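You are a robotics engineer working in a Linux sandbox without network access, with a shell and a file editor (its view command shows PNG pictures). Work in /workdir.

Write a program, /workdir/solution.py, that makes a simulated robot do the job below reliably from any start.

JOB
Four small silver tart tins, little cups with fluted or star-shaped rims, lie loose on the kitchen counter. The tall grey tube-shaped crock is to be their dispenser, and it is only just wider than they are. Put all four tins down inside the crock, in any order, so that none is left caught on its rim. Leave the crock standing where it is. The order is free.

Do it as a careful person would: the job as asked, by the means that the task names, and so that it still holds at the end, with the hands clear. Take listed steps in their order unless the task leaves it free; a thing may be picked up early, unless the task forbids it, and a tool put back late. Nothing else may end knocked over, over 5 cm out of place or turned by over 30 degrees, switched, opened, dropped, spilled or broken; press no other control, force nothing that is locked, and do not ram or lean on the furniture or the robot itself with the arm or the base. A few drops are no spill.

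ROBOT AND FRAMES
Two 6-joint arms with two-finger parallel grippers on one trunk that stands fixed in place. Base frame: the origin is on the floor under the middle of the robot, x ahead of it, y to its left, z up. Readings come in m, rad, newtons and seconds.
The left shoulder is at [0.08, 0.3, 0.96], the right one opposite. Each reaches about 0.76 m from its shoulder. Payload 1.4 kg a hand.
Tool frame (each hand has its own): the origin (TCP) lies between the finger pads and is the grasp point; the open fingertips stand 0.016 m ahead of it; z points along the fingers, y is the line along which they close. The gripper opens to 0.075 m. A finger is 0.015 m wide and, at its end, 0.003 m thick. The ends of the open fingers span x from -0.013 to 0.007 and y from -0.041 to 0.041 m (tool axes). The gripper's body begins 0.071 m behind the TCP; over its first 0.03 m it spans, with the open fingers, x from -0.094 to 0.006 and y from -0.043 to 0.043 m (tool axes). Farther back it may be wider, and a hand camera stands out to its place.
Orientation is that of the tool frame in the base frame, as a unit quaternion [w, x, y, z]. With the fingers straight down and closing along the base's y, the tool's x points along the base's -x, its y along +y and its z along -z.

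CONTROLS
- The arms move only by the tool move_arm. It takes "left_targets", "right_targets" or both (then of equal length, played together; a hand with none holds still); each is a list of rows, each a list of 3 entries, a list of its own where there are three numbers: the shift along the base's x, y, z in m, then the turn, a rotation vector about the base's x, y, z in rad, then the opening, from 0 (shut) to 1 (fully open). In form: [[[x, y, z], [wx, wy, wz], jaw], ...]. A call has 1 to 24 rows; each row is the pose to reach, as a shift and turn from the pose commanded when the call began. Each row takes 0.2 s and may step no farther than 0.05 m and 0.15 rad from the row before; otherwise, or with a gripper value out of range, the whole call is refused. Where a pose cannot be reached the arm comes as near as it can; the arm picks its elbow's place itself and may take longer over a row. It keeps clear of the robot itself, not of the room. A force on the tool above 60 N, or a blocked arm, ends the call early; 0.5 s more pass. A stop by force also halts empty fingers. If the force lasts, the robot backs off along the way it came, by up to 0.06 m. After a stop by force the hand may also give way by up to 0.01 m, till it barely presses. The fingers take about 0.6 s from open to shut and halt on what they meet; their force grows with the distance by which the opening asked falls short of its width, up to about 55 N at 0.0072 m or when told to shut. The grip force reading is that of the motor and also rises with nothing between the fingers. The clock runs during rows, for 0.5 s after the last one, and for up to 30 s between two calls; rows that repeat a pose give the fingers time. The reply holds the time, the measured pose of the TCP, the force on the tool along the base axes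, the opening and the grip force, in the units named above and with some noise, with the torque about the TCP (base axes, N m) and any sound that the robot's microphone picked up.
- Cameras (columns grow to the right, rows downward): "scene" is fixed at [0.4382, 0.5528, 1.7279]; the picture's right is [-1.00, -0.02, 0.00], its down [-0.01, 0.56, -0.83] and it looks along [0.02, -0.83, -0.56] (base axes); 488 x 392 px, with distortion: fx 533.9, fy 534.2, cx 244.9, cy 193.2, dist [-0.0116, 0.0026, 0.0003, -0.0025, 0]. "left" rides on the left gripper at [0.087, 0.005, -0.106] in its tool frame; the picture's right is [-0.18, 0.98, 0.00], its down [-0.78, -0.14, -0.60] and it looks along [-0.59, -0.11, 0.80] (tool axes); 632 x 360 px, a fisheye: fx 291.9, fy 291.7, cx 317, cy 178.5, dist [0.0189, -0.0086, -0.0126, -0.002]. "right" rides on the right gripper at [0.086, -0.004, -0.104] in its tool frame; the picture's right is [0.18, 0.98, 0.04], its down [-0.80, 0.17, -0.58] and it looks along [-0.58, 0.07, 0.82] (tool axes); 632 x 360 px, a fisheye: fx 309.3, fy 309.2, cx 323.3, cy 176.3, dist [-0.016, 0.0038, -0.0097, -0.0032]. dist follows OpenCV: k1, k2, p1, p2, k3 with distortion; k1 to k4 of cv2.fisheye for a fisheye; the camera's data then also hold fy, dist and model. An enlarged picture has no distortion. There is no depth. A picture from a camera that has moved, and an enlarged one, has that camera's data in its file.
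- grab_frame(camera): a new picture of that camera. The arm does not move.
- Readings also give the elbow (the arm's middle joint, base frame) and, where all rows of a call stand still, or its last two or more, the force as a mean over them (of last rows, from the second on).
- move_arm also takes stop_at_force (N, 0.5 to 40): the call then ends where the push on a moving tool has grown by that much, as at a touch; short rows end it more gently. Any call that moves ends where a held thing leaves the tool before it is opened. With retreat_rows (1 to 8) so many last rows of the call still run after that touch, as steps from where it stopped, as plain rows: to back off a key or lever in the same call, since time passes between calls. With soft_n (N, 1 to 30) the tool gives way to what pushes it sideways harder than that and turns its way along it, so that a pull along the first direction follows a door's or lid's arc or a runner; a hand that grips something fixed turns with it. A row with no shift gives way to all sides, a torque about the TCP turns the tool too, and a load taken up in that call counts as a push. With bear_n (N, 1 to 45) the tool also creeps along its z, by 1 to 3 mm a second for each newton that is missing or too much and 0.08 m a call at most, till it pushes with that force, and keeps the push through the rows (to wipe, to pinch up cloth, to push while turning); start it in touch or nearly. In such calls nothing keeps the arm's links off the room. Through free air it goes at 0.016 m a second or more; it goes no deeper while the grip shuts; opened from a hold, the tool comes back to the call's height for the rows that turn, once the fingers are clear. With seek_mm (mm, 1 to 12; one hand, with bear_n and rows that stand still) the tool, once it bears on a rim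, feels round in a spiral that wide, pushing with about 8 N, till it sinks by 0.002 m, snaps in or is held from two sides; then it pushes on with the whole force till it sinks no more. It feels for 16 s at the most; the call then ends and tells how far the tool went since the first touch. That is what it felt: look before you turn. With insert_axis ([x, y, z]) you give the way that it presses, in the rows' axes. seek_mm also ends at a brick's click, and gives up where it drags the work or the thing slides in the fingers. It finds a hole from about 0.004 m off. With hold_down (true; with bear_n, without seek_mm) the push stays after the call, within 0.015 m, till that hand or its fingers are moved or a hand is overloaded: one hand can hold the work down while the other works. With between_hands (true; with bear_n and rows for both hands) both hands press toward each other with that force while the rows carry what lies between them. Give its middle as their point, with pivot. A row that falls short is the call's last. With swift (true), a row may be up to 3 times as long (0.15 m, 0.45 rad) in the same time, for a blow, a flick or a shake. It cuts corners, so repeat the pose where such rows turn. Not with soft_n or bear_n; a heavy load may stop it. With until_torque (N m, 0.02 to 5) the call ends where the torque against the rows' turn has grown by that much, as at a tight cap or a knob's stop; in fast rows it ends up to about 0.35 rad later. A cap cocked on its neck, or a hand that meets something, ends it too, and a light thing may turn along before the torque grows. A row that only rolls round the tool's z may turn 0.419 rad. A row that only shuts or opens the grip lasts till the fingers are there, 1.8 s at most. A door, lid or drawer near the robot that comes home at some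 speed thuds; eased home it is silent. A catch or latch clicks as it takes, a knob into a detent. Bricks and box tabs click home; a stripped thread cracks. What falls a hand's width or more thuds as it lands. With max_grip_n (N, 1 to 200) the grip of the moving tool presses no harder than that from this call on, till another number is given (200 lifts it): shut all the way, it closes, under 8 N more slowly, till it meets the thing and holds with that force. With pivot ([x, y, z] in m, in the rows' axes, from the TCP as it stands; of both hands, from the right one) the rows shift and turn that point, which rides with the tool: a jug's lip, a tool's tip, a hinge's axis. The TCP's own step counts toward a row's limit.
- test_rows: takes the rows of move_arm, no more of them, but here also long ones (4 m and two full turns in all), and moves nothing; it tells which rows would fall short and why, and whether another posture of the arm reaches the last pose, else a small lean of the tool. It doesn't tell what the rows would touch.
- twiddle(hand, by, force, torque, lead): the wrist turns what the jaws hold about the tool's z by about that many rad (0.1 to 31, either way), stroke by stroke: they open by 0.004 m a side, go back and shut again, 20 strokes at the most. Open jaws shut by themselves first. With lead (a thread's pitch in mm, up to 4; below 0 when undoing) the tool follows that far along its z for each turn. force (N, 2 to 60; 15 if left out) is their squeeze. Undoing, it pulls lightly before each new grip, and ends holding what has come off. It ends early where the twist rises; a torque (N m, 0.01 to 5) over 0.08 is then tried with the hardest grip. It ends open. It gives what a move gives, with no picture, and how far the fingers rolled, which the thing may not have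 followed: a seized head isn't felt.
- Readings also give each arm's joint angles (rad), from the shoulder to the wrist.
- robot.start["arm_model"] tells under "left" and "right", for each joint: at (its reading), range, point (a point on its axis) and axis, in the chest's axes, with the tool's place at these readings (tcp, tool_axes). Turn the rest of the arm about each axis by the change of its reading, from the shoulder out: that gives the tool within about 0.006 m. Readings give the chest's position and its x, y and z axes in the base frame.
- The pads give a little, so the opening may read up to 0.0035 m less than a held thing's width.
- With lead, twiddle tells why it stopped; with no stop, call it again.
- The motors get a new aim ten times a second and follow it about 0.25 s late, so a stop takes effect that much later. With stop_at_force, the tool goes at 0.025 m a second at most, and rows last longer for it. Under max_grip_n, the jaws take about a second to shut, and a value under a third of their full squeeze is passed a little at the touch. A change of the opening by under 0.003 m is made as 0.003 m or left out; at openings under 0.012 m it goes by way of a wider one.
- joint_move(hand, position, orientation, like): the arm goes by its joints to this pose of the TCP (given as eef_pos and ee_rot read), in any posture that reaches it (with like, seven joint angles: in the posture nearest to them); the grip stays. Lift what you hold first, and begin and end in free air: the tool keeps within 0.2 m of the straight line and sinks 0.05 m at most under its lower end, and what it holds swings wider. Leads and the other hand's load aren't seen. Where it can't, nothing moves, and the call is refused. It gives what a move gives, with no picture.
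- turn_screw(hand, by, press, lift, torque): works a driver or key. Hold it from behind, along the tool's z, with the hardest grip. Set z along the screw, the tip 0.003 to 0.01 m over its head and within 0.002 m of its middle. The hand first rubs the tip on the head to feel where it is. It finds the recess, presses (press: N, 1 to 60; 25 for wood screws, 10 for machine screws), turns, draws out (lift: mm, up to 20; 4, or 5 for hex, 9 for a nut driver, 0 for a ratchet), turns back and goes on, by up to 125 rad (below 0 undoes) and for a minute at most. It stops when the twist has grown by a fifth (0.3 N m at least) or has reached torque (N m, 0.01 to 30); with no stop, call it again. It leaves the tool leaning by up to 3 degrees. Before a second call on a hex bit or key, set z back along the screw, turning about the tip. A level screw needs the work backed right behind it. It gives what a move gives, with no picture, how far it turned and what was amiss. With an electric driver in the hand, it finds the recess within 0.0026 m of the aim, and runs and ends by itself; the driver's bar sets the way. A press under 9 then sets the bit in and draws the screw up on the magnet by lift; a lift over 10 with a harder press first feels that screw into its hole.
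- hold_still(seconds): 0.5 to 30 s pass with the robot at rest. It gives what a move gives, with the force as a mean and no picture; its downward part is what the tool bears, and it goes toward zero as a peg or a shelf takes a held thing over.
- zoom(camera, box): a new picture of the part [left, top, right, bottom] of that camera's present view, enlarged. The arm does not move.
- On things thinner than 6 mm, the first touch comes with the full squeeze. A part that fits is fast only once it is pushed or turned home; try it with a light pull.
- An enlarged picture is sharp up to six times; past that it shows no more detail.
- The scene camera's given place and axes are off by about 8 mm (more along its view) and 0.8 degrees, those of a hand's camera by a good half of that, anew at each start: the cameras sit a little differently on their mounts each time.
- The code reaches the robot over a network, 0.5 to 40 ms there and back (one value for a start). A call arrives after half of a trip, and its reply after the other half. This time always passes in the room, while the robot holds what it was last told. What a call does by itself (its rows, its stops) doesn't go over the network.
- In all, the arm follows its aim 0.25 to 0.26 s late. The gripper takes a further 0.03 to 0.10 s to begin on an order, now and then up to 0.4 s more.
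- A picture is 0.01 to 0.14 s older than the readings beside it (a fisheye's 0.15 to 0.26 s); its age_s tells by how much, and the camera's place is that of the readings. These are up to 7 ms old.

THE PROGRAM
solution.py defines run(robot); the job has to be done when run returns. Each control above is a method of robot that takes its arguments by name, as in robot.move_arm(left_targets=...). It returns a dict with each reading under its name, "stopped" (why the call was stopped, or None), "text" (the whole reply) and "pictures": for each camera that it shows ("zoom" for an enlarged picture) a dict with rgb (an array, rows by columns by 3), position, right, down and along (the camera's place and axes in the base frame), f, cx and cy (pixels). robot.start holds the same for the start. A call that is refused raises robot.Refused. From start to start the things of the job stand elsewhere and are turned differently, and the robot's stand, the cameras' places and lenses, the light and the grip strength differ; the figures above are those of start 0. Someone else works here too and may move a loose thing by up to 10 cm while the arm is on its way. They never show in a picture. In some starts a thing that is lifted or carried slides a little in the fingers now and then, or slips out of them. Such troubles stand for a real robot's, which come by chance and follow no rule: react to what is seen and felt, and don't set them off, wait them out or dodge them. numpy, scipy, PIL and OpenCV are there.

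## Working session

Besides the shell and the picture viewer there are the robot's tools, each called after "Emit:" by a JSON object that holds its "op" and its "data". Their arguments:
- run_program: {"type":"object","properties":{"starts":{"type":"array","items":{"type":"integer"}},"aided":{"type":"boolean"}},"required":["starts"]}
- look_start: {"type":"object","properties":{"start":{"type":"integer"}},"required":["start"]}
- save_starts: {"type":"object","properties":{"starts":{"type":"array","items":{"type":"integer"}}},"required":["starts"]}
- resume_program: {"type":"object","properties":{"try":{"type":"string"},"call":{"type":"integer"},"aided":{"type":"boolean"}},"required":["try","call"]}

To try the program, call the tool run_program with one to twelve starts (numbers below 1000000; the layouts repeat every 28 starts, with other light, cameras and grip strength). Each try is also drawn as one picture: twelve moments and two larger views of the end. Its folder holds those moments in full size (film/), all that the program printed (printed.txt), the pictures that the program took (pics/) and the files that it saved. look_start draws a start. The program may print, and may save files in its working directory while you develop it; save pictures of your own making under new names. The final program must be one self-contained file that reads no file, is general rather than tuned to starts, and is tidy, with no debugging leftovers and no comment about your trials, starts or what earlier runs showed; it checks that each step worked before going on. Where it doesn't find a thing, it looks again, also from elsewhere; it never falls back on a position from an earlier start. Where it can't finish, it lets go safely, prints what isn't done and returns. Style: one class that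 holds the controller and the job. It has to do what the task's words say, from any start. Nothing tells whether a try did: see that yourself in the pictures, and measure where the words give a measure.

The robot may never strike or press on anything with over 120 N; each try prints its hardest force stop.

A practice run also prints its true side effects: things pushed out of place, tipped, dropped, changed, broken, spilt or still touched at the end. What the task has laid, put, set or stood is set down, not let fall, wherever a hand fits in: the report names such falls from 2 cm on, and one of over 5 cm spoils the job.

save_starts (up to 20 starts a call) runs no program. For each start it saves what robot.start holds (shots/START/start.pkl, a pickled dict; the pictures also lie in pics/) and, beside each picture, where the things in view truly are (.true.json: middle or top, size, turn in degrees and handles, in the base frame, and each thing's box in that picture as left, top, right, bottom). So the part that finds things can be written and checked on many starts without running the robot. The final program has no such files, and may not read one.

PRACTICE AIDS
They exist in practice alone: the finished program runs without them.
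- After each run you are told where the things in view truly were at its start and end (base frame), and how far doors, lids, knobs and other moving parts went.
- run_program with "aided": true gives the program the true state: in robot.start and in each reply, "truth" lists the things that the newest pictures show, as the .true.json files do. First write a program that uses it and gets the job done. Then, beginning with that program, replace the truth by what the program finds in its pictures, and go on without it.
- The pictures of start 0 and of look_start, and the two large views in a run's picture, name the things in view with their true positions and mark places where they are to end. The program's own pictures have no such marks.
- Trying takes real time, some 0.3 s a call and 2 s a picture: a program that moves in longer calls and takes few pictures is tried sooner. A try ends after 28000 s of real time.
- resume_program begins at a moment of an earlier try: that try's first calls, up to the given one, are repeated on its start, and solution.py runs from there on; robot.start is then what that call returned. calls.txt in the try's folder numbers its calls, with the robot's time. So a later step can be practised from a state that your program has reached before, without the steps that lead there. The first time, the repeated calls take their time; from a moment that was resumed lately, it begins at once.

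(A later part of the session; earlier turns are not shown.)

```bash
cd /workdir; cat > summ.py <<'E'
import json,pickle,glob,os
import numpy as np
for s in sorted(int(x) for x in os.listdir('shots')):
    t=json.load(open(f'shots/{s}/pics/000_scene.true.json'))['things']
    d=pickle.load(open(f'shots/{s}/start.pkl','rb'))
    print(s,'R',d['right_eef_pos'],'L',d['left_eef_pos'],'cam',d['pictures']['scene']['position'],d['pictures']['scene']['along'],d['pictures']['scene']['f'], d['pictures']['scene']['rgb'].shape, d['chest position'])
    for x in sorted(t,key=lambda x:x['name']):
        if 'size' in x: print('    ',x['name'],x['centre'],x['size'],x['yaw'],x['tilt'],x['foot_top_z'])
E
python3 summ.py
```

```text
0 R [0.1879, -0.6275, 0.8818] L [0.3977, 0.3, 0.8854] cam [0.4382 0.5528 1.7279] [ 0.0184 -0.8287 -0.5594] 533.9 (392, 488, 3) [0.0, -0.0001, 0.96]
     tart tin [0.415, -0.522, 0.864] [0.067, 0.067, 0.02] -24.0 0 [0.854, 0.873]
     tart tin [0.492, -0.553, 0.864] [0.067, 0.067, 0.02] -46.0 0 [0.854, 0.873]
     tart tin [0.647, -0.311, 0.864] [0.067, 0.067, 0.02] -81.0 0 [0.854, 0.873]
     tart tin [0.477, -0.345, 0.864] [0.067, 0.067, 0.02] 145.0 0 [0.854, 0.873]
     utensil crock [0.563, -0.426, 0.923] [0.093, 0.133, 0.139] 160.0 0 [0.854, 0.993]
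1 R [0.3065, -0.2976, 0.8846] L [0.3943, 0.3009, 0.8906] cam [ 0.4    -0.7275  1.5186] [ 0.0467  0.836  -0.5468] 457.2 (392, 488, 3) [-0.0, -0.0001, 0.9598]
     tart tin [0.527, -0.212, 0.888] [0.069, 0.069, 0.021] 25.0 0 [0.878, 0.898]
     tart tin [0.636, -0.227, 0.888] [0.069, 0.069, 0.021] 102.0 0 [0.878, 0.898]
     tart tin [0.482, 0.074, 0.888] [0.069, 0.069, 0.021] -137.0 0 [0.878, 0.898]
     tart tin [0.415, -0.049, 0.888] [0.069, 0.069, 0.021] -75.0 0 [0.878, 0.898]
     utensil crock [0.548, -0.066, 0.95] [0.096, 0.138, 0.144] 2.0 0 [0.878, 1.022]
2 R [0.3995, -0.2997, 0.8855] L [0.3977, 0.2997, 0.8871] cam [0.1426 0.3807 1.7246] [ 0.3302 -0.4772 -0.8144] 489.0 (392, 488, 3) [0.0001, -0.0, 0.9599]
     tart tin [0.557, -0.084, 0.854] [0.063, 0.063, 0.019] -7.0 0 [0.845, 0.864]
     tart tin [0.601, -0.183, 0.854] [0.063, 0.063, 0.019] -19.0 0 [0.845, 0.864]
     tart tin [0.44, 0.166, 0.854] [0.063, 0.063, 0.019] 118.0 0 [0.845, 0.864]
     tart tin [0.412, -0.03, 0.854] [0.063, 0.063, 0.019] 99.0 0 [0.845, 0.864]
     utensil crock [0.606, 0.038, 0.91] [0.087, 0.126, 0.131] -92.0 0 [0.845, 0.976]
3 R [0.298, -0.2418, 0.8841] L [0.3954, 0.3009, 0.8856] cam [ 0.7063 -0.8783  1.8211] [-0.2474  0.7315 -0.6354] 539.2 (392, 488, 3) [-0.0001, -0.0001, 0.96]
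     tart tin [0.444, -0.162, 0.905] [0.07, 0.07, 0.021] -33.0 0 [0.895, 0.916]
     tart tin [0.579, -0.17, 0.905] [0.07, 0.07, 0.021] 169.0 0 [0.895, 0.916]
     tart tin [0.46, 0.162, 0.905] [0.07, 0.07, 0.021] 96.0 0 [0.895, 0.916]
     tart tin [0.431, 0.04, 0.905] [0.07, 0.07, 0.021] -169.0 0 [0.895, 0.916]
     utensil crock [0.59, 0.037, 0.968] [0.097, 0.139, 0.146] 99.0 0 [0.895, 1.04]
4 R [0.3977, -0.3002, 0.8854] L [0.3963, 0.3005, 0.8862] cam [ 0.6141 -0.6764  2.0214] [-0.1121  0.5783 -0.8081] 555.6 (392, 488, 3) [0.0, 0.0001, 0.9601]
     tart tin [0.536, -0.094, 0.846] [0.063, 0.063, 0.019] 35.0 0 [0.837, 0.856]
     tart tin [0.68, -0.069, 0.846] [0.063, 0.063, 0.019] 138.0 0 [0.837, 0.856]
     tart tin [0.545, 0.264, 0.846] [0.063, 0.063, 0.019] -144.0 0 [0.837, 0.856]
     tart tin [0.513, 0.033, 0.846] [0.063, 0.063, 0.019] 51.0 0 [0.837, 0.856]
     utensil crock [0.656, 0.088, 0.902] [0.087, 0.125, 0.131] -161.0 0 [0.837, 0.968]
5 R [0.3057, -0.2997, 0.8843] L [0.3965, 0.2994, 0.8846] cam [0.1841 0.4329 1.791 ] [ 0.2883 -0.4877 -0.824 ] 421.7 (392, 488, 3) [0.0, -0.0001, 0.9599]
     tart tin [0.568, -0.171, 0.885] [0.066, 0.066, 0.02] 173.0 0 [0.875, 0.895]
     tart tin [0.687, -0.135, 0.885] [0.066, 0.066, 0.02] -140.0 0 [0.875, 0.895]
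     tart tin [0.543, 0.157, 0.885] [0.066, 0.066, 0.02] -13.0 0 [0.875, 0.895]
     tart tin [0.454, -0.051, 0.885] [0.066, 0.066, 0.02] 35.0 0 [0.875, 0.895]
     utensil crock [0.657, -0.016, 0.944] [0.091, 0.131, 0.137] -113.0 0 [0.875, 1.012]
6 R [0.3999, -0.299, 0.887] L [0.3053, 0.3004, 0.8869] cam [ 0.1434 -0.5156  1.6859] [ 0.3225  0.62   -0.7152] 368.2 (392, 488, 3) [0.0001, -0.0001, 0.9601]
     tart tin [0.587, -0.096, 0.883] [0.069, 0.069, 0.021] 81.0 0 [0.873, 0.893]
     tart tin [0.694, -0.093, 0.883] [0.069, 0.069, 0.021] -99.0 0 [0.873, 0.893]
     tart tin [0.422, 0.242, 0.883] [0.069, 0.069, 0.021] 115.0 0 [0.873, 0.893]
     tart tin [0.525, 0.014, 0.883] [0.069, 0.069, 0.021] -12.0 0 [0.873, 0.893]
     utensil crock [0.626, 0.154, 0.945] [0.096, 0.138, 0.145] -134.0 0 [0.873, 1.017]
7 R [0.3968, -0.2983, 0.8844] L [0.394, 0.2997, 0.8908] cam [ 0.5895 -0.5342  1.6104] [-0.2509  0.6388 -0.7273] 481.7 (392, 488, 3) [0.0001, -0.0, 0.96]
     slotted wooden block [0.676, 0.08, 0.929] [0.158, 0.088, 0.188] -37.0 0 [0.835, 1.023]
     tart tin [0.444, -0.063, 0.844] [0.063, 0.063, 0.019] 15.0 0 [0.835, 0.854]
     tart tin [0.535, -0.177, 0.844] [0.063, 0.063, 0.019] -65.0 0 [0.835, 0.854]
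     tart tin [0.456, 0.187, 0.844] [0.063, 0.063, 0.019] -102.0 0 [0.835, 0.854]
     tart tin [0.376, 0.026, 0.844] [0.063, 0.063, 0.019] -111.0 0 [0.835, 0.854]
     utensil crock [0.517, 0.047, 0.901] [0.088, 0.126, 0.132] 72.0 0 [0.835, 0.967]
8 R [0.3066, -0.2999, 0.8841] L [0.3058, 0.2998, 0.8842] cam [ 0.5384 -0.6547  1.6414] [-0.1038  0.7455 -0.6583] 493.8 (392, 488, 3) [-0.0001, 0.0001, 0.96]
     tart tin [0.555, -0.132, 0.887] [0.065, 0.065, 0.019] 91.0 0 [0.878, 0.897]
     tart tin [0.674, -0.159, 0.887] [0.065, 0.065, 0.019] -173.0 0 [0.878, 0.897]
     tart tin [0.44, 0.205, 0.887] [0.065, 0.065, 0.019] 53.0 0 [0.878, 0.897]
     tart tin [0.45, -0.058, 0.887] [0.065, 0.065, 0.019] 164.0 0 [0.878, 0.897]
     utensil crock [0.628, 0.083, 0.946] [0.091, 0.13, 0.136] -144.0 0 [0.878, 1.014]
9 R [0.3975, -0.3019, 0.8842] L [0.3975, 0.3014, 0.8973] cam [0.1164 0.4702 1.6432] [ 0.4012 -0.5566 -0.7274] 399.9 (392, 488, 3) [-0.0002, 0.0001, 0.96]
     slotted wooden block [0.778, 0.133, 0.943] [0.165, 0.091, 0.198] 47.0 0 [0.844, 1.041]
     tart tin [0.554, -0.147, 0.853] [0.064, 0.064, 0.019] -9.0 0 [0.844, 0.863]
     tart tin [0.719, -0.122, 0.853] [0.064, 0.064, 0.019] -105.0 0 [0.844, 0.863]
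     tart tin [0.501, 0.093, 0.853] [0.064, 0.064, 0.019] -49.0 0 [0.844, 0.863]
     tart tin [0.494, -0.068, 0.853] [0.064, 0.064, 0.019] 6.0 0 [0.844, 0.863]
     utensil crock [0.648, 0.003, 0.911] [0.089, 0.128, 0.134] -106.0 0 [0.844, 0.978]
10 R [0.3971, -0.3036, 0.884] L [0.396, 0.2985, 0.8869] cam [ 0.577  -0.6935  1.4846] [-0.0816  0.8373 -0.5407] 456.8 (392, 488, 3) [-0.0001, 0.0001, 0.9599]
     tart tin [0.574, -0.118, 0.852] [0.064, 0.064, 0.019] 63.0 0 [0.843, 0.862]
     tart tin [0.707, -0.153, 0.852] [0.064, 0.064, 0.019] -169.0 0 [0.843, 0.862]
     tart tin [0.453, 0.197, 0.852] [0.064, 0.064, 0.019] -62.0 0 [0.843, 0.862]
     tart tin [0.521, 0.031, 0.852] [0.064, 0.064, 0.019] 70.0 0 [0.843, 0.862]
     utensil crock [0.659, 0.067, 0.91] [0.089, 0.128, 0.134] -168.0 0 [0.843, 0.976]
11 R [0.3058, -0.3002, 0.8842] L [0.3994, 0.3007, 0.8849] cam [ 0.1876 -0.5293  1.7038] [ 0.26    0.5718 -0.7781] 403.4 (392, 488, 3) [-0.0003, 0.0, 0.9602]
     slotted wooden block [0.753, 0.124, 0.967] [0.166, 0.094, 0.2] 20.0 0 [0.867, 1.068]
     tart tin [0.511, -0.096, 0.877] [0.066, 0.066, 0.02] -61.0 0 [0.867, 0.887]
     tart tin [0.604, -0.171, 0.877] [0.066, 0.066, 0.02] 36.0 0 [0.867, 0.887]
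     tart tin [0.473, 0.207, 0.877] [0.066, 0.066, 0.02] 65.0 0 [0.867, 0.887]
     tart tin [0.428, 0.042, 0.877] [0.066, 0.066, 0.02] 10.0 0 [0.867, 0.887]
     utensil crock [0.645, -0.038, 0.936] [0.091, 0.131, 0.137] 26.0 0 [0.867, 1.004]
12 R [0.397, -0.2976, 0.8842] L [0.3971, 0.2995, 0.8855] cam [0.6651 0.6456 1.5495] [-0.1923 -0.7889 -0.5837] 533.9 (392, 488, 3) [-0.0, 0.0001, 0.9599]
     tart tin [0.584, -0.181, 0.853] [0.062, 0.062, 0.018] 26.0 0 [0.843, 0.862]
     tart tin [0.695, -0.197, 0.853] [0.062, 0.062, 0.018] -40.0 0 [0.843, 0.862]
     tart tin [0.505, 0.042, 0.853] [0.062, 0.062, 0.018] -77.0 0 [0.843, 0.862]
     tart tin [0.484, -0.086, 0.853] [0.062, 0.062, 0.018] 7.0 0 [0.843, 0.862]
     utensil crock [0.713, -0.012, 0.908] [0.086, 0.124, 0.129] 68.0 0 [0.843, 0.973]
13 R [0.3028, -0.2999, 0.8843] L [0.3979, 0.2992, 0.8849] cam [0.796  0.7635 1.9634] [-0.283  -0.6075 -0.7422] 544.6 (392, 488, 3) [0.0001, 0.0002, 0.9599]
     tart tin [0.512, -0.213, 0.881] [0.068, 0.068, 0.02] 135.0 0 [0.871, 0.891]
     tart tin [0.63, -0.176, 0.881] [0.068, 0.068, 0.02] -84.0 0 [0.871, 0.891]
     tart tin [0.489, 0.116, 0.881] [0.068, 0.068, 0.02] -53.0 0 [0.871, 0.891]
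     tart tin [0.484, -0.053, 0.881] [0.068, 0.068, 0.02] 131.0 0 [0.871, 0.891]
     utensil crock [0.65, 0.024, 0.942] [0.094, 0.136, 0.142] -83.0 0 [0.871, 1.013]
14 R [0.3978, -0.2999, 0.8851] L [0.3984, 0.3004, 0.886] cam [ 0.1699 -0.4916  1.7122] [ 0.2942  0.5671 -0.7693] 407.4 (392, 488, 3) [0.0001, -0.0001, 0.96]
     slotted wooden block [0.758, 0.187, 0.968] [0.152, 0.092, 0.183] 29.0 0 [0.877, 1.059]
     tart tin [0.51, -0.16, 0.887] [0.067, 0.067, 0.02] -171.0 0 [0.877, 0.897]
     tart tin [0.665, -0.07, 0.887] [0.067, 0.067, 0.02] 30.0 0 [0.877, 0.897]
     tart tin [0.48, 0.191, 0.887] [0.067, 0.067, 0.02] -1.0 0 [0.877, 0.897]
     tart tin [0.466, -0.052, 0.887] [0.067, 0.067, 0.02] 29.0 0 [0.877, 0.897]
     utensil crock [0.571, 0.061, 0.947] [0.094, 0.135, 0.141] -179.0 0 [0.877, 1.017]
15 R [0.3979, -0.2979, 0.8842] L [0.397, 0.2997, 0.8858] cam [0.1779 0.3694 1.7177] [ 0.3377 -0.4642 -0.8188] 533.9 (392, 488, 3) [-0.0002, 0.0001, 0.96]
     tart tin [0.518, -0.176, 0.838] [0.066, 0.066, 0.02] 6.0 0 [0.829, 0.848]
     tart tin [0.654, -0.147, 0.838] [0.066, 0.066, 0.02] 133.0 0 [0.829, 0.848]
     tart tin [0.459, 0.11, 0.838] [0.066, 0.066, 0.02] -37.0 0 [0.829, 0.848]
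     tart tin [0.501, -0.057, 0.838] [0.066, 0.066, 0.02] 67.0 0 [0.829, 0.848]
     utensil crock [0.613, 0.059, 0.897] [0.091, 0.131, 0.137] -107.0 0 [0.829, 0.966]
16 R [0.398, -0.2993, 0.8846] L [0.3992, 0.2991, 0.8851] cam [ 0.2377 -0.4195  1.753 ] [ 0.2103  0.511  -0.8335] 382.9 (392, 488, 3) [0.0, 0.0001, 0.9601]
     tart tin [0.544, -0.033, 0.866] [0.063, 0.063, 0.019] -165.0 0 [0.857, 0.876]
     tart tin [0.646, -0.045, 0.866] [0.063, 0.063, 0.019] 169.0 0 [0.857, 0.876]
     tart tin [0.463, 0.229, 0.866] [0.063, 0.063, 0.019] -177.0 0 [0.857, 0.876]
     tart tin [0.432, 0.026, 0.866] [0.063, 0.063, 0.019] 82.0 0 [0.857, 0.876]
     utensil crock [0.599, 0.142, 0.922] [0.087, 0.125, 0.131] -165.0 0 [0.857, 0.987]
17 R [0.3966, -0.2977, 0.8843] L [0.3934, 0.3028, 0.8919] cam [ 0.5619 -0.4872  1.7325] [-0.1017  0.5912 -0.8001] 497.5 (392, 488, 3) [0.0, 0.0, 0.9601]
     tart tin [0.577, -0.149, 0.86] [0.067, 0.067, 0.02] -168.0 0 [0.85, 0.87]
     tart tin [0.667, -0.092, 0.86] [0.067, 0.067, 0.02] -169.0 0 [0.85, 0.87]
     tart tin [0.463, 0.188, 0.86] [0.067, 0.067, 0.02] -9.0 0 [0.85, 0.87]
     tart tin [0.481, 0.011, 0.86] [0.067, 0.067, 0.02] 63.0 0 [0.85, 0.87]
     utensil crock [0.663, 0.103, 0.919] [0.092, 0.133, 0.139] 3.0 0 [0.85, 0.989]
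18 R [0.308, -0.2977, 0.8847] L [0.3994, 0.2978, 0.8869] cam [ 0.5937 -0.6242  1.6551] [-0.1456  0.6802 -0.7184] 496.9 (392, 488, 3) [0.0002, 0.0001, 0.9599]
     tart tin [0.531, -0.177, 0.886] [0.066, 0.066, 0.02] -149.0 0 [0.876, 0.895]
     tart tin [0.632, -0.203, 0.886] [0.066, 0.066, 0.02] -89.0 0 [0.876, 0.895]
     tart tin [0.445, 0.126, 0.886] [0.066, 0.066, 0.02] -164.0 0 [0.876, 0.895]
     tart tin [0.519, -0.02, 0.886] [0.066, 0.066, 0.02] 27.0 0 [0.876, 0.895]
     utensil crock [0.642, -0.043, 0.944] [0.091, 0.131, 0.137] 8.0 0 [0.876, 1.013]
19 R [0.3977, -0.3008, 0.8844] L [0.3974, 0.2994, 0.8849] cam [0.8432 0.8504 1.823 ] [-0.3131 -0.6732 -0.67  ] 523.4 (392, 488, 3) [0.0, -0.0001, 0.9602]
     tart tin [0.531, -0.049, 0.882] [0.064, 0.064, 0.019] 18.0 0 [0.872, 0.891]
     tart tin [0.649, -0.153, 0.882] [0.064, 0.064, 0.019] -79.0 0 [0.872, 0.891]
     tart tin [0.538, 0.21, 0.882] [0.064, 0.064, 0.019] -85.0 0 [0.872, 0.891]
     tart tin [0.494, 0.094, 0.882] [0.064, 0.064, 0.019] 46.0 0 [0.872, 0.891]
     utensil crock [0.653, 0.045, 0.939] [0.089, 0.127, 0.133] 176.0 0 [0.872, 1.006]
20 R [0.3979, -0.3033, 0.8845] L [0.3933, 0.3031, 0.8881] cam [ 0.3301 -0.6309  1.6114] [ 0.1855  0.7185 -0.6703] 369.6 (392, 488, 3) [-0.0001, 0.0001, 0.9601]
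     slotted wooden block [0.727, 0.28, 0.961] [0.151, 0.099, 0.186] 27.0 0 [0.868, 1.054]
     tart tin [0.715, -0.064, 0.877] [0.063, 0.063, 0.019] -50.0 0 [0.868, 0.887]
     tart tin [0.781, 0.01, 0.877] [0.063, 0.063, 0.019] -53.0 0 [0.868, 0.887]
     tart tin [0.484, 0.136, 0.877] [0.063, 0.063, 0.019] 51.0 0 [0.868, 0.887]
     tart tin [0.615, -0.091, 0.877] [0.063, 0.063, 0.019] 151.0 0 [0.868, 0.887]
     utensil crock [0.672, 0.111, 0.934] [0.088, 0.126, 0.132] -24.0 0 [0.868, 1.0]
21 R [0.3024, -0.3004, 0.8842] L [0.398, 0.2992, 0.8853] cam [ 0.0331 -0.5727  2.0827] [ 0.3465  0.4115 -0.843 ] 539.2 (392, 488, 3) [-0.0002, -0.0001, 0.9601]
     tart tin [0.564, -0.151, 0.89] [0.068, 0.068, 0.02] 28.0 0 [0.88, 0.9]
     tart tin [0.661, -0.214, 0.89] [0.068, 0.068, 0.02] 167.0 0 [0.88, 0.9]
     tart tin [0.57, 0.135, 0.89] [0.068, 0.068, 0.02] -35.0 0 [0.88, 0.9]
     tart tin [0.455, -0.01, 0.89] [0.068, 0.068, 0.02] -32.0 0 [0.88, 0.9]
     utensil crock [0.609, 0.0, 0.951] [0.095, 0.136, 0.142] -169.0 0 [0.88, 1.022]
22 R [0.3063, -0.3003, 0.8845] L [0.3025, 0.3014, 0.8911] cam [ 0.4594 -0.5414  1.7387] [-0.0576  0.6591 -0.7499] 533.9 (392, 488, 3) [-0.0, -0.0, 0.96]
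     tart tin [0.479, -0.093, 0.88] [0.065, 0.065, 0.019] -94.0 0 [0.87, 0.889]
     tart tin [0.59, -0.071, 0.88] [0.065, 0.065, 0.019] -4.0 0 [0.87, 0.889]
     tart tin [0.422, 0.227, 0.88] [0.065, 0.065, 0.019] -155.0 0 [0.87, 0.889]
     tart tin [0.431, -0.006, 0.88] [0.065, 0.065, 0.019] 150.0 0 [0.87, 0.889]
     utensil crock [0.604, 0.081, 0.938] [0.09, 0.129, 0.135] 66.0 0 [0.87, 1.005]
23 R [0.3964, -0.2993, 0.883] L [0.3971, 0.2998, 0.884] cam [0.079  0.3704 1.683 ] [ 0.4949 -0.447  -0.7451] 523.4 (392, 488, 3) [0.0001, 0.0, 0.9602]
     slotted wooden block [0.787, 0.222, 0.945] [0.162, 0.099, 0.195] -8.0 0 [0.847, 1.042]
     tart tin [0.51, -0.074, 0.857] [0.064, 0.064, 0.019] 25.0 0 [0.847, 0.866]
     tart tin [0.708, -0.065, 0.857] [0.064, 0.064, 0.019] 70.0 0 [0.847, 0.866]
     tart tin [0.485, 0.145, 0.857] [0.064, 0.064, 0.019] 38.0 0 [0.847, 0.866]
     tart tin [0.479, 0.026, 0.857] [0.064, 0.064, 0.019] -78.0 0 [0.847, 0.866]
     utensil crock [0.633, 0.118, 0.914] [0.088, 0.127, 0.133] -73.0 0 [0.847, 0.98]
24 R [0.3066, -0.3003, 0.8846] L [0.3989, 0.2991, 0.886] cam [ 0.2014 -0.4884  1.7589] [ 0.2942  0.4799 -0.8266] 428.5 (392, 488, 3) [0.0001, -0.0001, 0.9599]
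     tart tin [0.567, -0.226, 0.887] [0.067, 0.067, 0.02] -90.0 0 [0.877, 0.897]
     tart tin [0.647, -0.234, 0.887] [0.067, 0.067, 0.02] -154.0 0 [0.877, 0.897]
     tart tin [0.478, 0.026, 0.887] [0.067, 0.067, 0.02] -155.0 0 [0.877, 0.897]
     tart tin [0.428, -0.1, 0.887] [0.067, 0.067, 0.02] 129.0 0 [0.877, 0.897]
     utensil crock [0.655, -0.058, 0.947] [0.093, 0.134, 0.14] 172.0 0 [0.877, 1.016]
25 R [0.3977, -0.3022, 0.8856] L [0.3966, 0.3004, 0.8868] cam [0.484  0.5231 1.7166] [-0.077  -0.6017 -0.795 ] 550.1 (392, 488, 3) [0.0001, 0.0, 0.96]
     slotted wooden block [0.755, 0.091, 0.955] [0.15, 0.096, 0.18] -48.0 0 [0.865, 1.045]
     tart tin [0.442, -0.147, 0.874] [0.063, 0.063, 0.019] 143.0 0 [0.865, 0.884]
     tart tin [0.591, -0.18, 0.874] [0.063, 0.063, 0.019] 41.0 0 [0.865, 0.884]
     tart tin [0.462, 0.133, 0.874] [0.063, 0.063, 0.019] 9.0 0 [0.865, 0.884]
     tart tin [0.442, 0.035, 0.874] [0.063, 0.063, 0.019] -15.0 0 [0.865, 0.884]
     utensil crock [0.597, 0.035, 0.931] [0.088, 0.126, 0.132] -28.0 0 [0.865, 0.997]
26 R [0.307, -0.3025, 0.8845] L [0.3971, 0.2995, 0.8859] cam [0.7603 0.5757 2.0749] [-0.2634 -0.4819 -0.8357] 528.6 (392, 488, 3) [0.0002, -0.0001, 0.96]
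     tart tin [0.437, -0.241, 0.885] [0.065, 0.065, 0.019] -15.0 0 [0.875, 0.895]
     tart tin [0.572, -0.191, 0.885] [0.065, 0.065, 0.019] -177.0 0 [0.875, 0.895]
     tart tin [0.572, 0.104, 0.885] [0.065, 0.065, 0.019] 166.0 0 [0.875, 0.895]
     tart tin [0.41, -0.105, 0.885] [0.065, 0.065, 0.019] -165.0 0 [0.875, 0.895]
     utensil crock [0.576, -0.05, 0.943] [0.091, 0.13, 0.136] 35.0 0 [0.875, 1.011]
27 R [0.3969, -0.2997, 0.8853] L [0.3936, 0.2986, 0.8916] cam [0.703  0.4452 1.6393] [-0.3386 -0.519  -0.7848] 498.7 (392, 488, 3) [-0.0, 0.0001, 0.96]
     tart tin [0.436, -0.175, 0.842] [0.062, 0.062, 0.018] 119.0 0 [0.833, 0.851]
     tart tin [0.569, -0.131, 0.842] [0.062, 0.062, 0.018] 126.0 0 [0.833, 0.851]
     tart tin [0.524, 0.143, 0.842] [0.062, 0.062, 0.018] -110.0 0 [0.833, 0.851]
     tart tin [0.407, 0.015, 0.842] [0.062, 0.062, 0.018] 135.0 0 [0.833, 0.851]
     utensil crock [0.566, 0.038, 0.897] [0.086, 0.123, 0.129] 80.0 0 [0.833, 0.961]
28 R [0.1881, -0.6276, 0.8817] L [0.398, 0.3029, 0.8857] cam [0.3835 0.661  1.5739] [ 0.0692 -0.9061 -0.4173] 528.6 (392, 488, 3) [-0.0001, 0.0002, 0.9601]
     tart tin [0.415, -0.522, 0.864] [0.067, 0.067, 0.02] -24.0 0 [0.854, 0.873]
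     tart tin [0.492, -0.553, 0.864] [0.067, 0.067, 0.02] -46.0 0 [0.854, 0.873]
     tart tin [0.647, -0.311, 0.864] [0.067, 0.067, 0.02] -81.0 0 [0.854, 0.873]
     tart tin [0.477, -0.345, 0.864] [0.067, 0.067, 0.02] 145.0 0 [0.854, 0.873]
     utensil crock [0.563, -0.426, 0.923] [0.093, 0.133, 0.139] 160.0 0 [0.854, 0.993]
29 R [0.3064, -0.3028, 0.8847] L [0.3945, 0.2999, 0.89] cam [ 0.5476 -0.9184  1.8722] [-0.1043  0.7137 -0.6927] 533.9 (392, 488, 3) [0.0001, -0.0, 0.9599]
     tart tin [0.527, -0.212, 0.888] [0.069, 0.069, 0.021] 25.0 0 [0.878, 0.898]
     tart tin [0.636, -0.227, 0.888] [0.069, 0.069, 0.021] 102.0 0 [0.878, 0.898]
     tart tin [0.482, 0.074, 0.888] [0.069, 0.069, 0.021] -137.0 0 [0.878, 0.898]
     tart tin [0.415, -0.049, 0.888] [0.069, 0.069, 0.021] -75.0 0 [0.878, 0.898]
     utensil crock [0.548, -0.066, 0.95] [0.096, 0.138, 0.144] 2.0 0 [0.878, 1.022]
30 R [0.3982, -0.3033, 0.8843] L [0.3973, 0.3008, 0.8856] cam [ 0.5677 -0.5427  1.6505] [-0.1591  0.6191 -0.7691] 478.0 (392, 488, 3) [0.0001, 0.0, 0.9601]
     tart tin [0.557, -0.084, 0.854] [0.063, 0.063, 0.019] -7.0 0 [0.845, 0.864]
     tart tin [0.601, -0.183, 0.854] [0.063, 0.063, 0.019] -19.0 0 [0.845, 0.864]
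     tart tin [0.44, 0.166, 0.854] [0.063, 0.063, 0.019] 118.0 0 [0.845, 0.864]
     tart tin [0.412, -0.03, 0.854] [0.063, 0.063, 0.019] 99.0 0 [0.845, 0.864]
     utensil crock [0.606, 0.038, 0.91] [0.087, 0.126, 0.131] -92.0 0 [0.845, 0.976]
31 R [0.2983, -0.2418, 0.8842] L [0.3959, 0.2976, 0.8863] cam [0.5791 0.5406 1.7375] [-0.2042 -0.5844 -0.7853] 528.6 (392, 488, 3) [-0.0, -0.0001, 0.9601]
     tart tin [0.444, -0.162, 0.905] [0.07, 0.07, 0.021] -33.0 0 [0.895, 0.916]
     tart tin [0.579, -0.17, 0.905] [0.07, 0.07, 0.021] 169.0 0 [0.895, 0.916]
     tart tin [0.46, 0.162, 0.905] [0.07, 0.07, 0.021] 96.0 0 [0.895, 0.916]
     tart tin [0.431, 0.04, 0.905] [0.07, 0.07, 0.021] -169.0 0 [0.895, 0.916]
     utensil crock [0.59, 0.037, 0.968] [0.097, 0.139, 0.146] 99.0 0 [0.895, 1.04]
32 R [0.397, -0.3029, 0.8842] L [0.3968, 0.2987, 0.8855] cam [ 0.8015 -0.6105  1.5325] [-0.3652  0.7219 -0.5878] 524.0 (392, 488, 3) [0.0001, -0.0, 0.96]
     tart tin [0.536, -0.094, 0.846] [0.063, 0.063, 0.019] 35.0 0 [0.837, 0.856]
     tart tin [0.68, -0.069, 0.846] [0.063, 0.063, 0.019] 138.0 0 [0.837, 0.856]
     tart tin [0.545, 0.264, 0.846] [0.063, 0.063, 0.019] -144.0 0 [0.837, 0.856]
     tart tin [0.513, 0.033, 0.846] [0.063, 0.063, 0.019] 51.0 0 [0.837, 0.856]
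     utensil crock [0.656, 0.088, 0.902] [0.087, 0.125, 0.131] -161.0 0 [0.837, 0.968]
33 R [0.3052, -0.2999, 0.8838] L [0.3965, 0.3016, 0.8842] cam [ 0.6948 -0.641   1.6273] [-0.2449  0.6996 -0.6713] 528.6 (392, 488, 3) [-0.0001, 0.0002, 0.9598]
     tart tin [0.568, -0.171, 0.885] [0.066, 0.066, 0.02] 173.0 0 [0.875, 0.895]
     tart tin [0.687, -0.135, 0.885] [0.066, 0.066, 0.02] -140.0 0 [0.875, 0.895]
     tart tin [0.543, 0.157, 0.885] [0.066, 0.066, 0.02] -13.0 0 [0.875, 0.895]
     tart tin [0.454, -0.051, 0.885] [0.066, 0.066, 0.02] 35.0 0 [0.875, 0.895]
     utensil crock [0.657, -0.016, 0.944] [0.091, 0.131, 0.137] -113.0 0 [0.875, 1.012]
34 R [0.3996, -0.299, 0.8872] L [0.3069, 0.3003, 0.8874] cam [ 0.7554 -0.6105  1.5933] [-0.2967  0.7396 -0.6041] 463.2 (392, 488, 3) [-0.0, -0.0, 0.9601]
     tart tin [0.587, -0.096, 0.883] [0.069, 0.069, 0.021] 81.0 0 [0.873, 0.893]
     tart tin [0.694, -0.093, 0.883] [0.069, 0.069, 0.021] -99.0 0 [0.873, 0.893]
     tart tin [0.422, 0.242, 0.883] [0.069, 0.069, 0.021] 115.0 0 [0.873, 0.893]
     tart tin [0.525, 0.014, 0.883] [0.069, 0.069, 0.021] -12.0 0 [0.873, 0.893]
     utensil crock [0.626, 0.154, 0.945] [0.096, 0.138, 0.145] -134.0 0 [0.873, 1.017]
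35 R [0.3968, -0.2969, 0.8841] L [0.3933, 0.3008, 0.8885] cam [ 0.6568 -0.3568  1.713 ] [-0.3379  0.4144 -0.845 ] 462.4 (392, 488, 3) [0.0001, -0.0002, 0.9601]
     slotted wooden block [0.676, 0.08, 0.929] [0.158, 0.088, 0.188] -37.0 0 [0.835, 1.023]
     tart tin [0.444, -0.063, 0.844] [0.063, 0.063, 0.019] 15.0 0 [0.835, 0.854]
     tart tin [0.535, -0.177, 0.844] [0.063, 0.063, 0.019] -65.0 0 [0.835, 0.854]
     tart tin [0.456, 0.187, 0.844] [0.063, 0.063, 0.019] -102.0 0 [0.835, 0.854]
     tart tin [0.376, 0.026, 0.844] [0.063, 0.063, 0.019] -111.0 0 [0.835, 0.854]
     utensil crock [0.517, 0.047, 0.901] [0.088, 0.126, 0.132] 72.0 0 [0.835, 0.967]
36 R [0.3066, -0.2997, 0.8844] L [0.3061, 0.3024, 0.885] cam [ 0.7167 -0.5337  1.714 ] [-0.2804  0.5865 -0.7599] 487.0 (392, 488, 3) [0.0001, -0.0, 0.96]
     tart tin [0.555, -0.132, 0.887] [0.065, 0.065, 0.019] 91.0 0 [0.878, 0.897]
     tart tin [0.674, -0.159, 0.887] [0.065, 0.065, 0.019] -173.0 0 [0.878, 0.897]
     tart tin [0.44, 0.205, 0.887] [0.065, 0.065, 0.019] 53.0 0 [0.878, 0.897]
     tart tin [0.45, -0.058, 0.887] [0.065, 0.065, 0.019] 164.0 0 [0.878, 0.897]
     utensil crock [0.628, 0.083, 0.946] [0.091, 0.13, 0.136] -144.0 0 [0.878, 1.014]
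37 R [0.3973, -0.2974, 0.884] L [0.3974, 0.3, 0.8931] cam [ 0.1471 -0.3708  1.7151] [ 0.4326  0.4841 -0.7606] 533.9 (392, 488, 3) [0.0001, 0.0, 0.96]
     slotted wooden block [0.778, 0.133, 0.943] [0.165, 0.091, 0.198] 47.0 0 [0.844, 1.041]
     tart tin [0.554, -0.147, 0.853] [0.064, 0.064, 0.019] -9.0 0 [0.844, 0.863]
     tart tin [0.719, -0.122, 0.853] [0.064, 0.064, 0.019] -105.0 0 [0.844, 0.863]
     tart tin [0.501, 0.093, 0.853] [0.064, 0.064, 0.019] -49.0 0 [0.844, 0.863]
     tart tin [0.494, -0.068, 0.853] [0.064, 0.064, 0.019] 6.0 0 [0.844, 0.863]
     utensil crock [0.648, 0.003, 0.911] [0.089, 0.128, 0.134] -106.0 0 [0.844, 0.978]
38 R [0.3979, -0.2997, 0.8852] L [0.3962, 0.2994, 0.8874] cam [ 0.8361 -0.5572  1.5339] [-0.3889  0.6606 -0.6421] 445.8 (392, 488, 3) [0.0001, -0.0001, 0.9601]
     tart tin [0.574, -0.118, 0.852] [0.064, 0.064, 0.019] 63.0 0 [0.843, 0.862]
     tart tin [0.707, -0.153, 0.852] [0.064, 0.064, 0.019] -169.0 0 [0.843, 0.862]
     tart tin [0.453, 0.197, 0.852] [0.064, 0.064, 0.019] -62.0 0 [0.843, 0.862]
     tart tin [0.521, 0.031, 0.852] [0.064, 0.064, 0.019] 70.0 0 [0.843, 0.862]
     utensil crock [0.659, 0.067, 0.91] [0.089, 0.128, 0.134] -168.0 0 [0.843, 0.976]
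39 R [0.3054, -0.2997, 0.8837] L [0.3994, 0.2977, 0.8848] cam [ 0.2634 -0.6057  1.6571] [ 0.189   0.7092 -0.6792] 534.4 (392, 488, 3) [0.0, -0.0, 0.9601]
     slotted wooden block [0.753, 0.124, 0.967] [0.166, 0.094, 0.2] 20.0 0 [0.867, 1.068]
     tart tin [0.511, -0.096, 0.877] [0.066, 0.066, 0.02] -61.0 0 [0.867, 0.887]
     tart tin [0.604, -0.171, 0.877] [0.066, 0.066, 0.02] 36.0 0 [0.867, 0.887]
     tart tin [0.473, 0.207, 0.877] [0.066, 0.066, 0.02] 65.0 0 [0.867, 0.887]
     tart tin [0.428, 0.042, 0.877] [0.066, 0.066, 0.02] 10.0 0 [0.867, 0.887]
     utensil crock [0.645, -0.038, 0.936] [0.091, 0.131, 0.137] 26.0 0 [0.867, 1.004]
```

```bash
cd /workdir; mkdir -p v; cat > mont.py <<'E'
import sys,cv2,numpy as np
def montage(files,cols,scale=1.0,labels=None):
    ims=[cv2.imread(f) if isinstance(f,str) else f for f in files]
    h=max(i.shape[0] for i in ims); w=max(i.shape[1] for i in ims)
    rows=(len(ims)+cols-1)//cols
    M=np.zeros((rows*h,cols*w,3),np.uint8)
    for k,i in enumerate(ims):
        i=i.copy()
        if labels: cv2.putText(i,str(labels[k]),(5,18),0,0.6,(0,255,255),2)
        M[k//cols*h:k//cols*h+i.shape[0],k%cols*w:k%cols*w+i.shape[1]]=i
    if scale!=1: M=cv2.resize(M,None,fx=scale,fy=scale,interpolation=cv2.INTER_AREA if scale<1 else cv2.INTER_CUBIC)
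    return M
E
python3 -c "
from mont import *
for k in range(2):
    ss=range(k*12,k*12+12)
    cv2.imwrite(f'v/m{k}.jpg',montage([f'shots/{s}/pics/000_scene.png' for s in ss],4,1,list(ss)))
"
```

```text
(no output)
```

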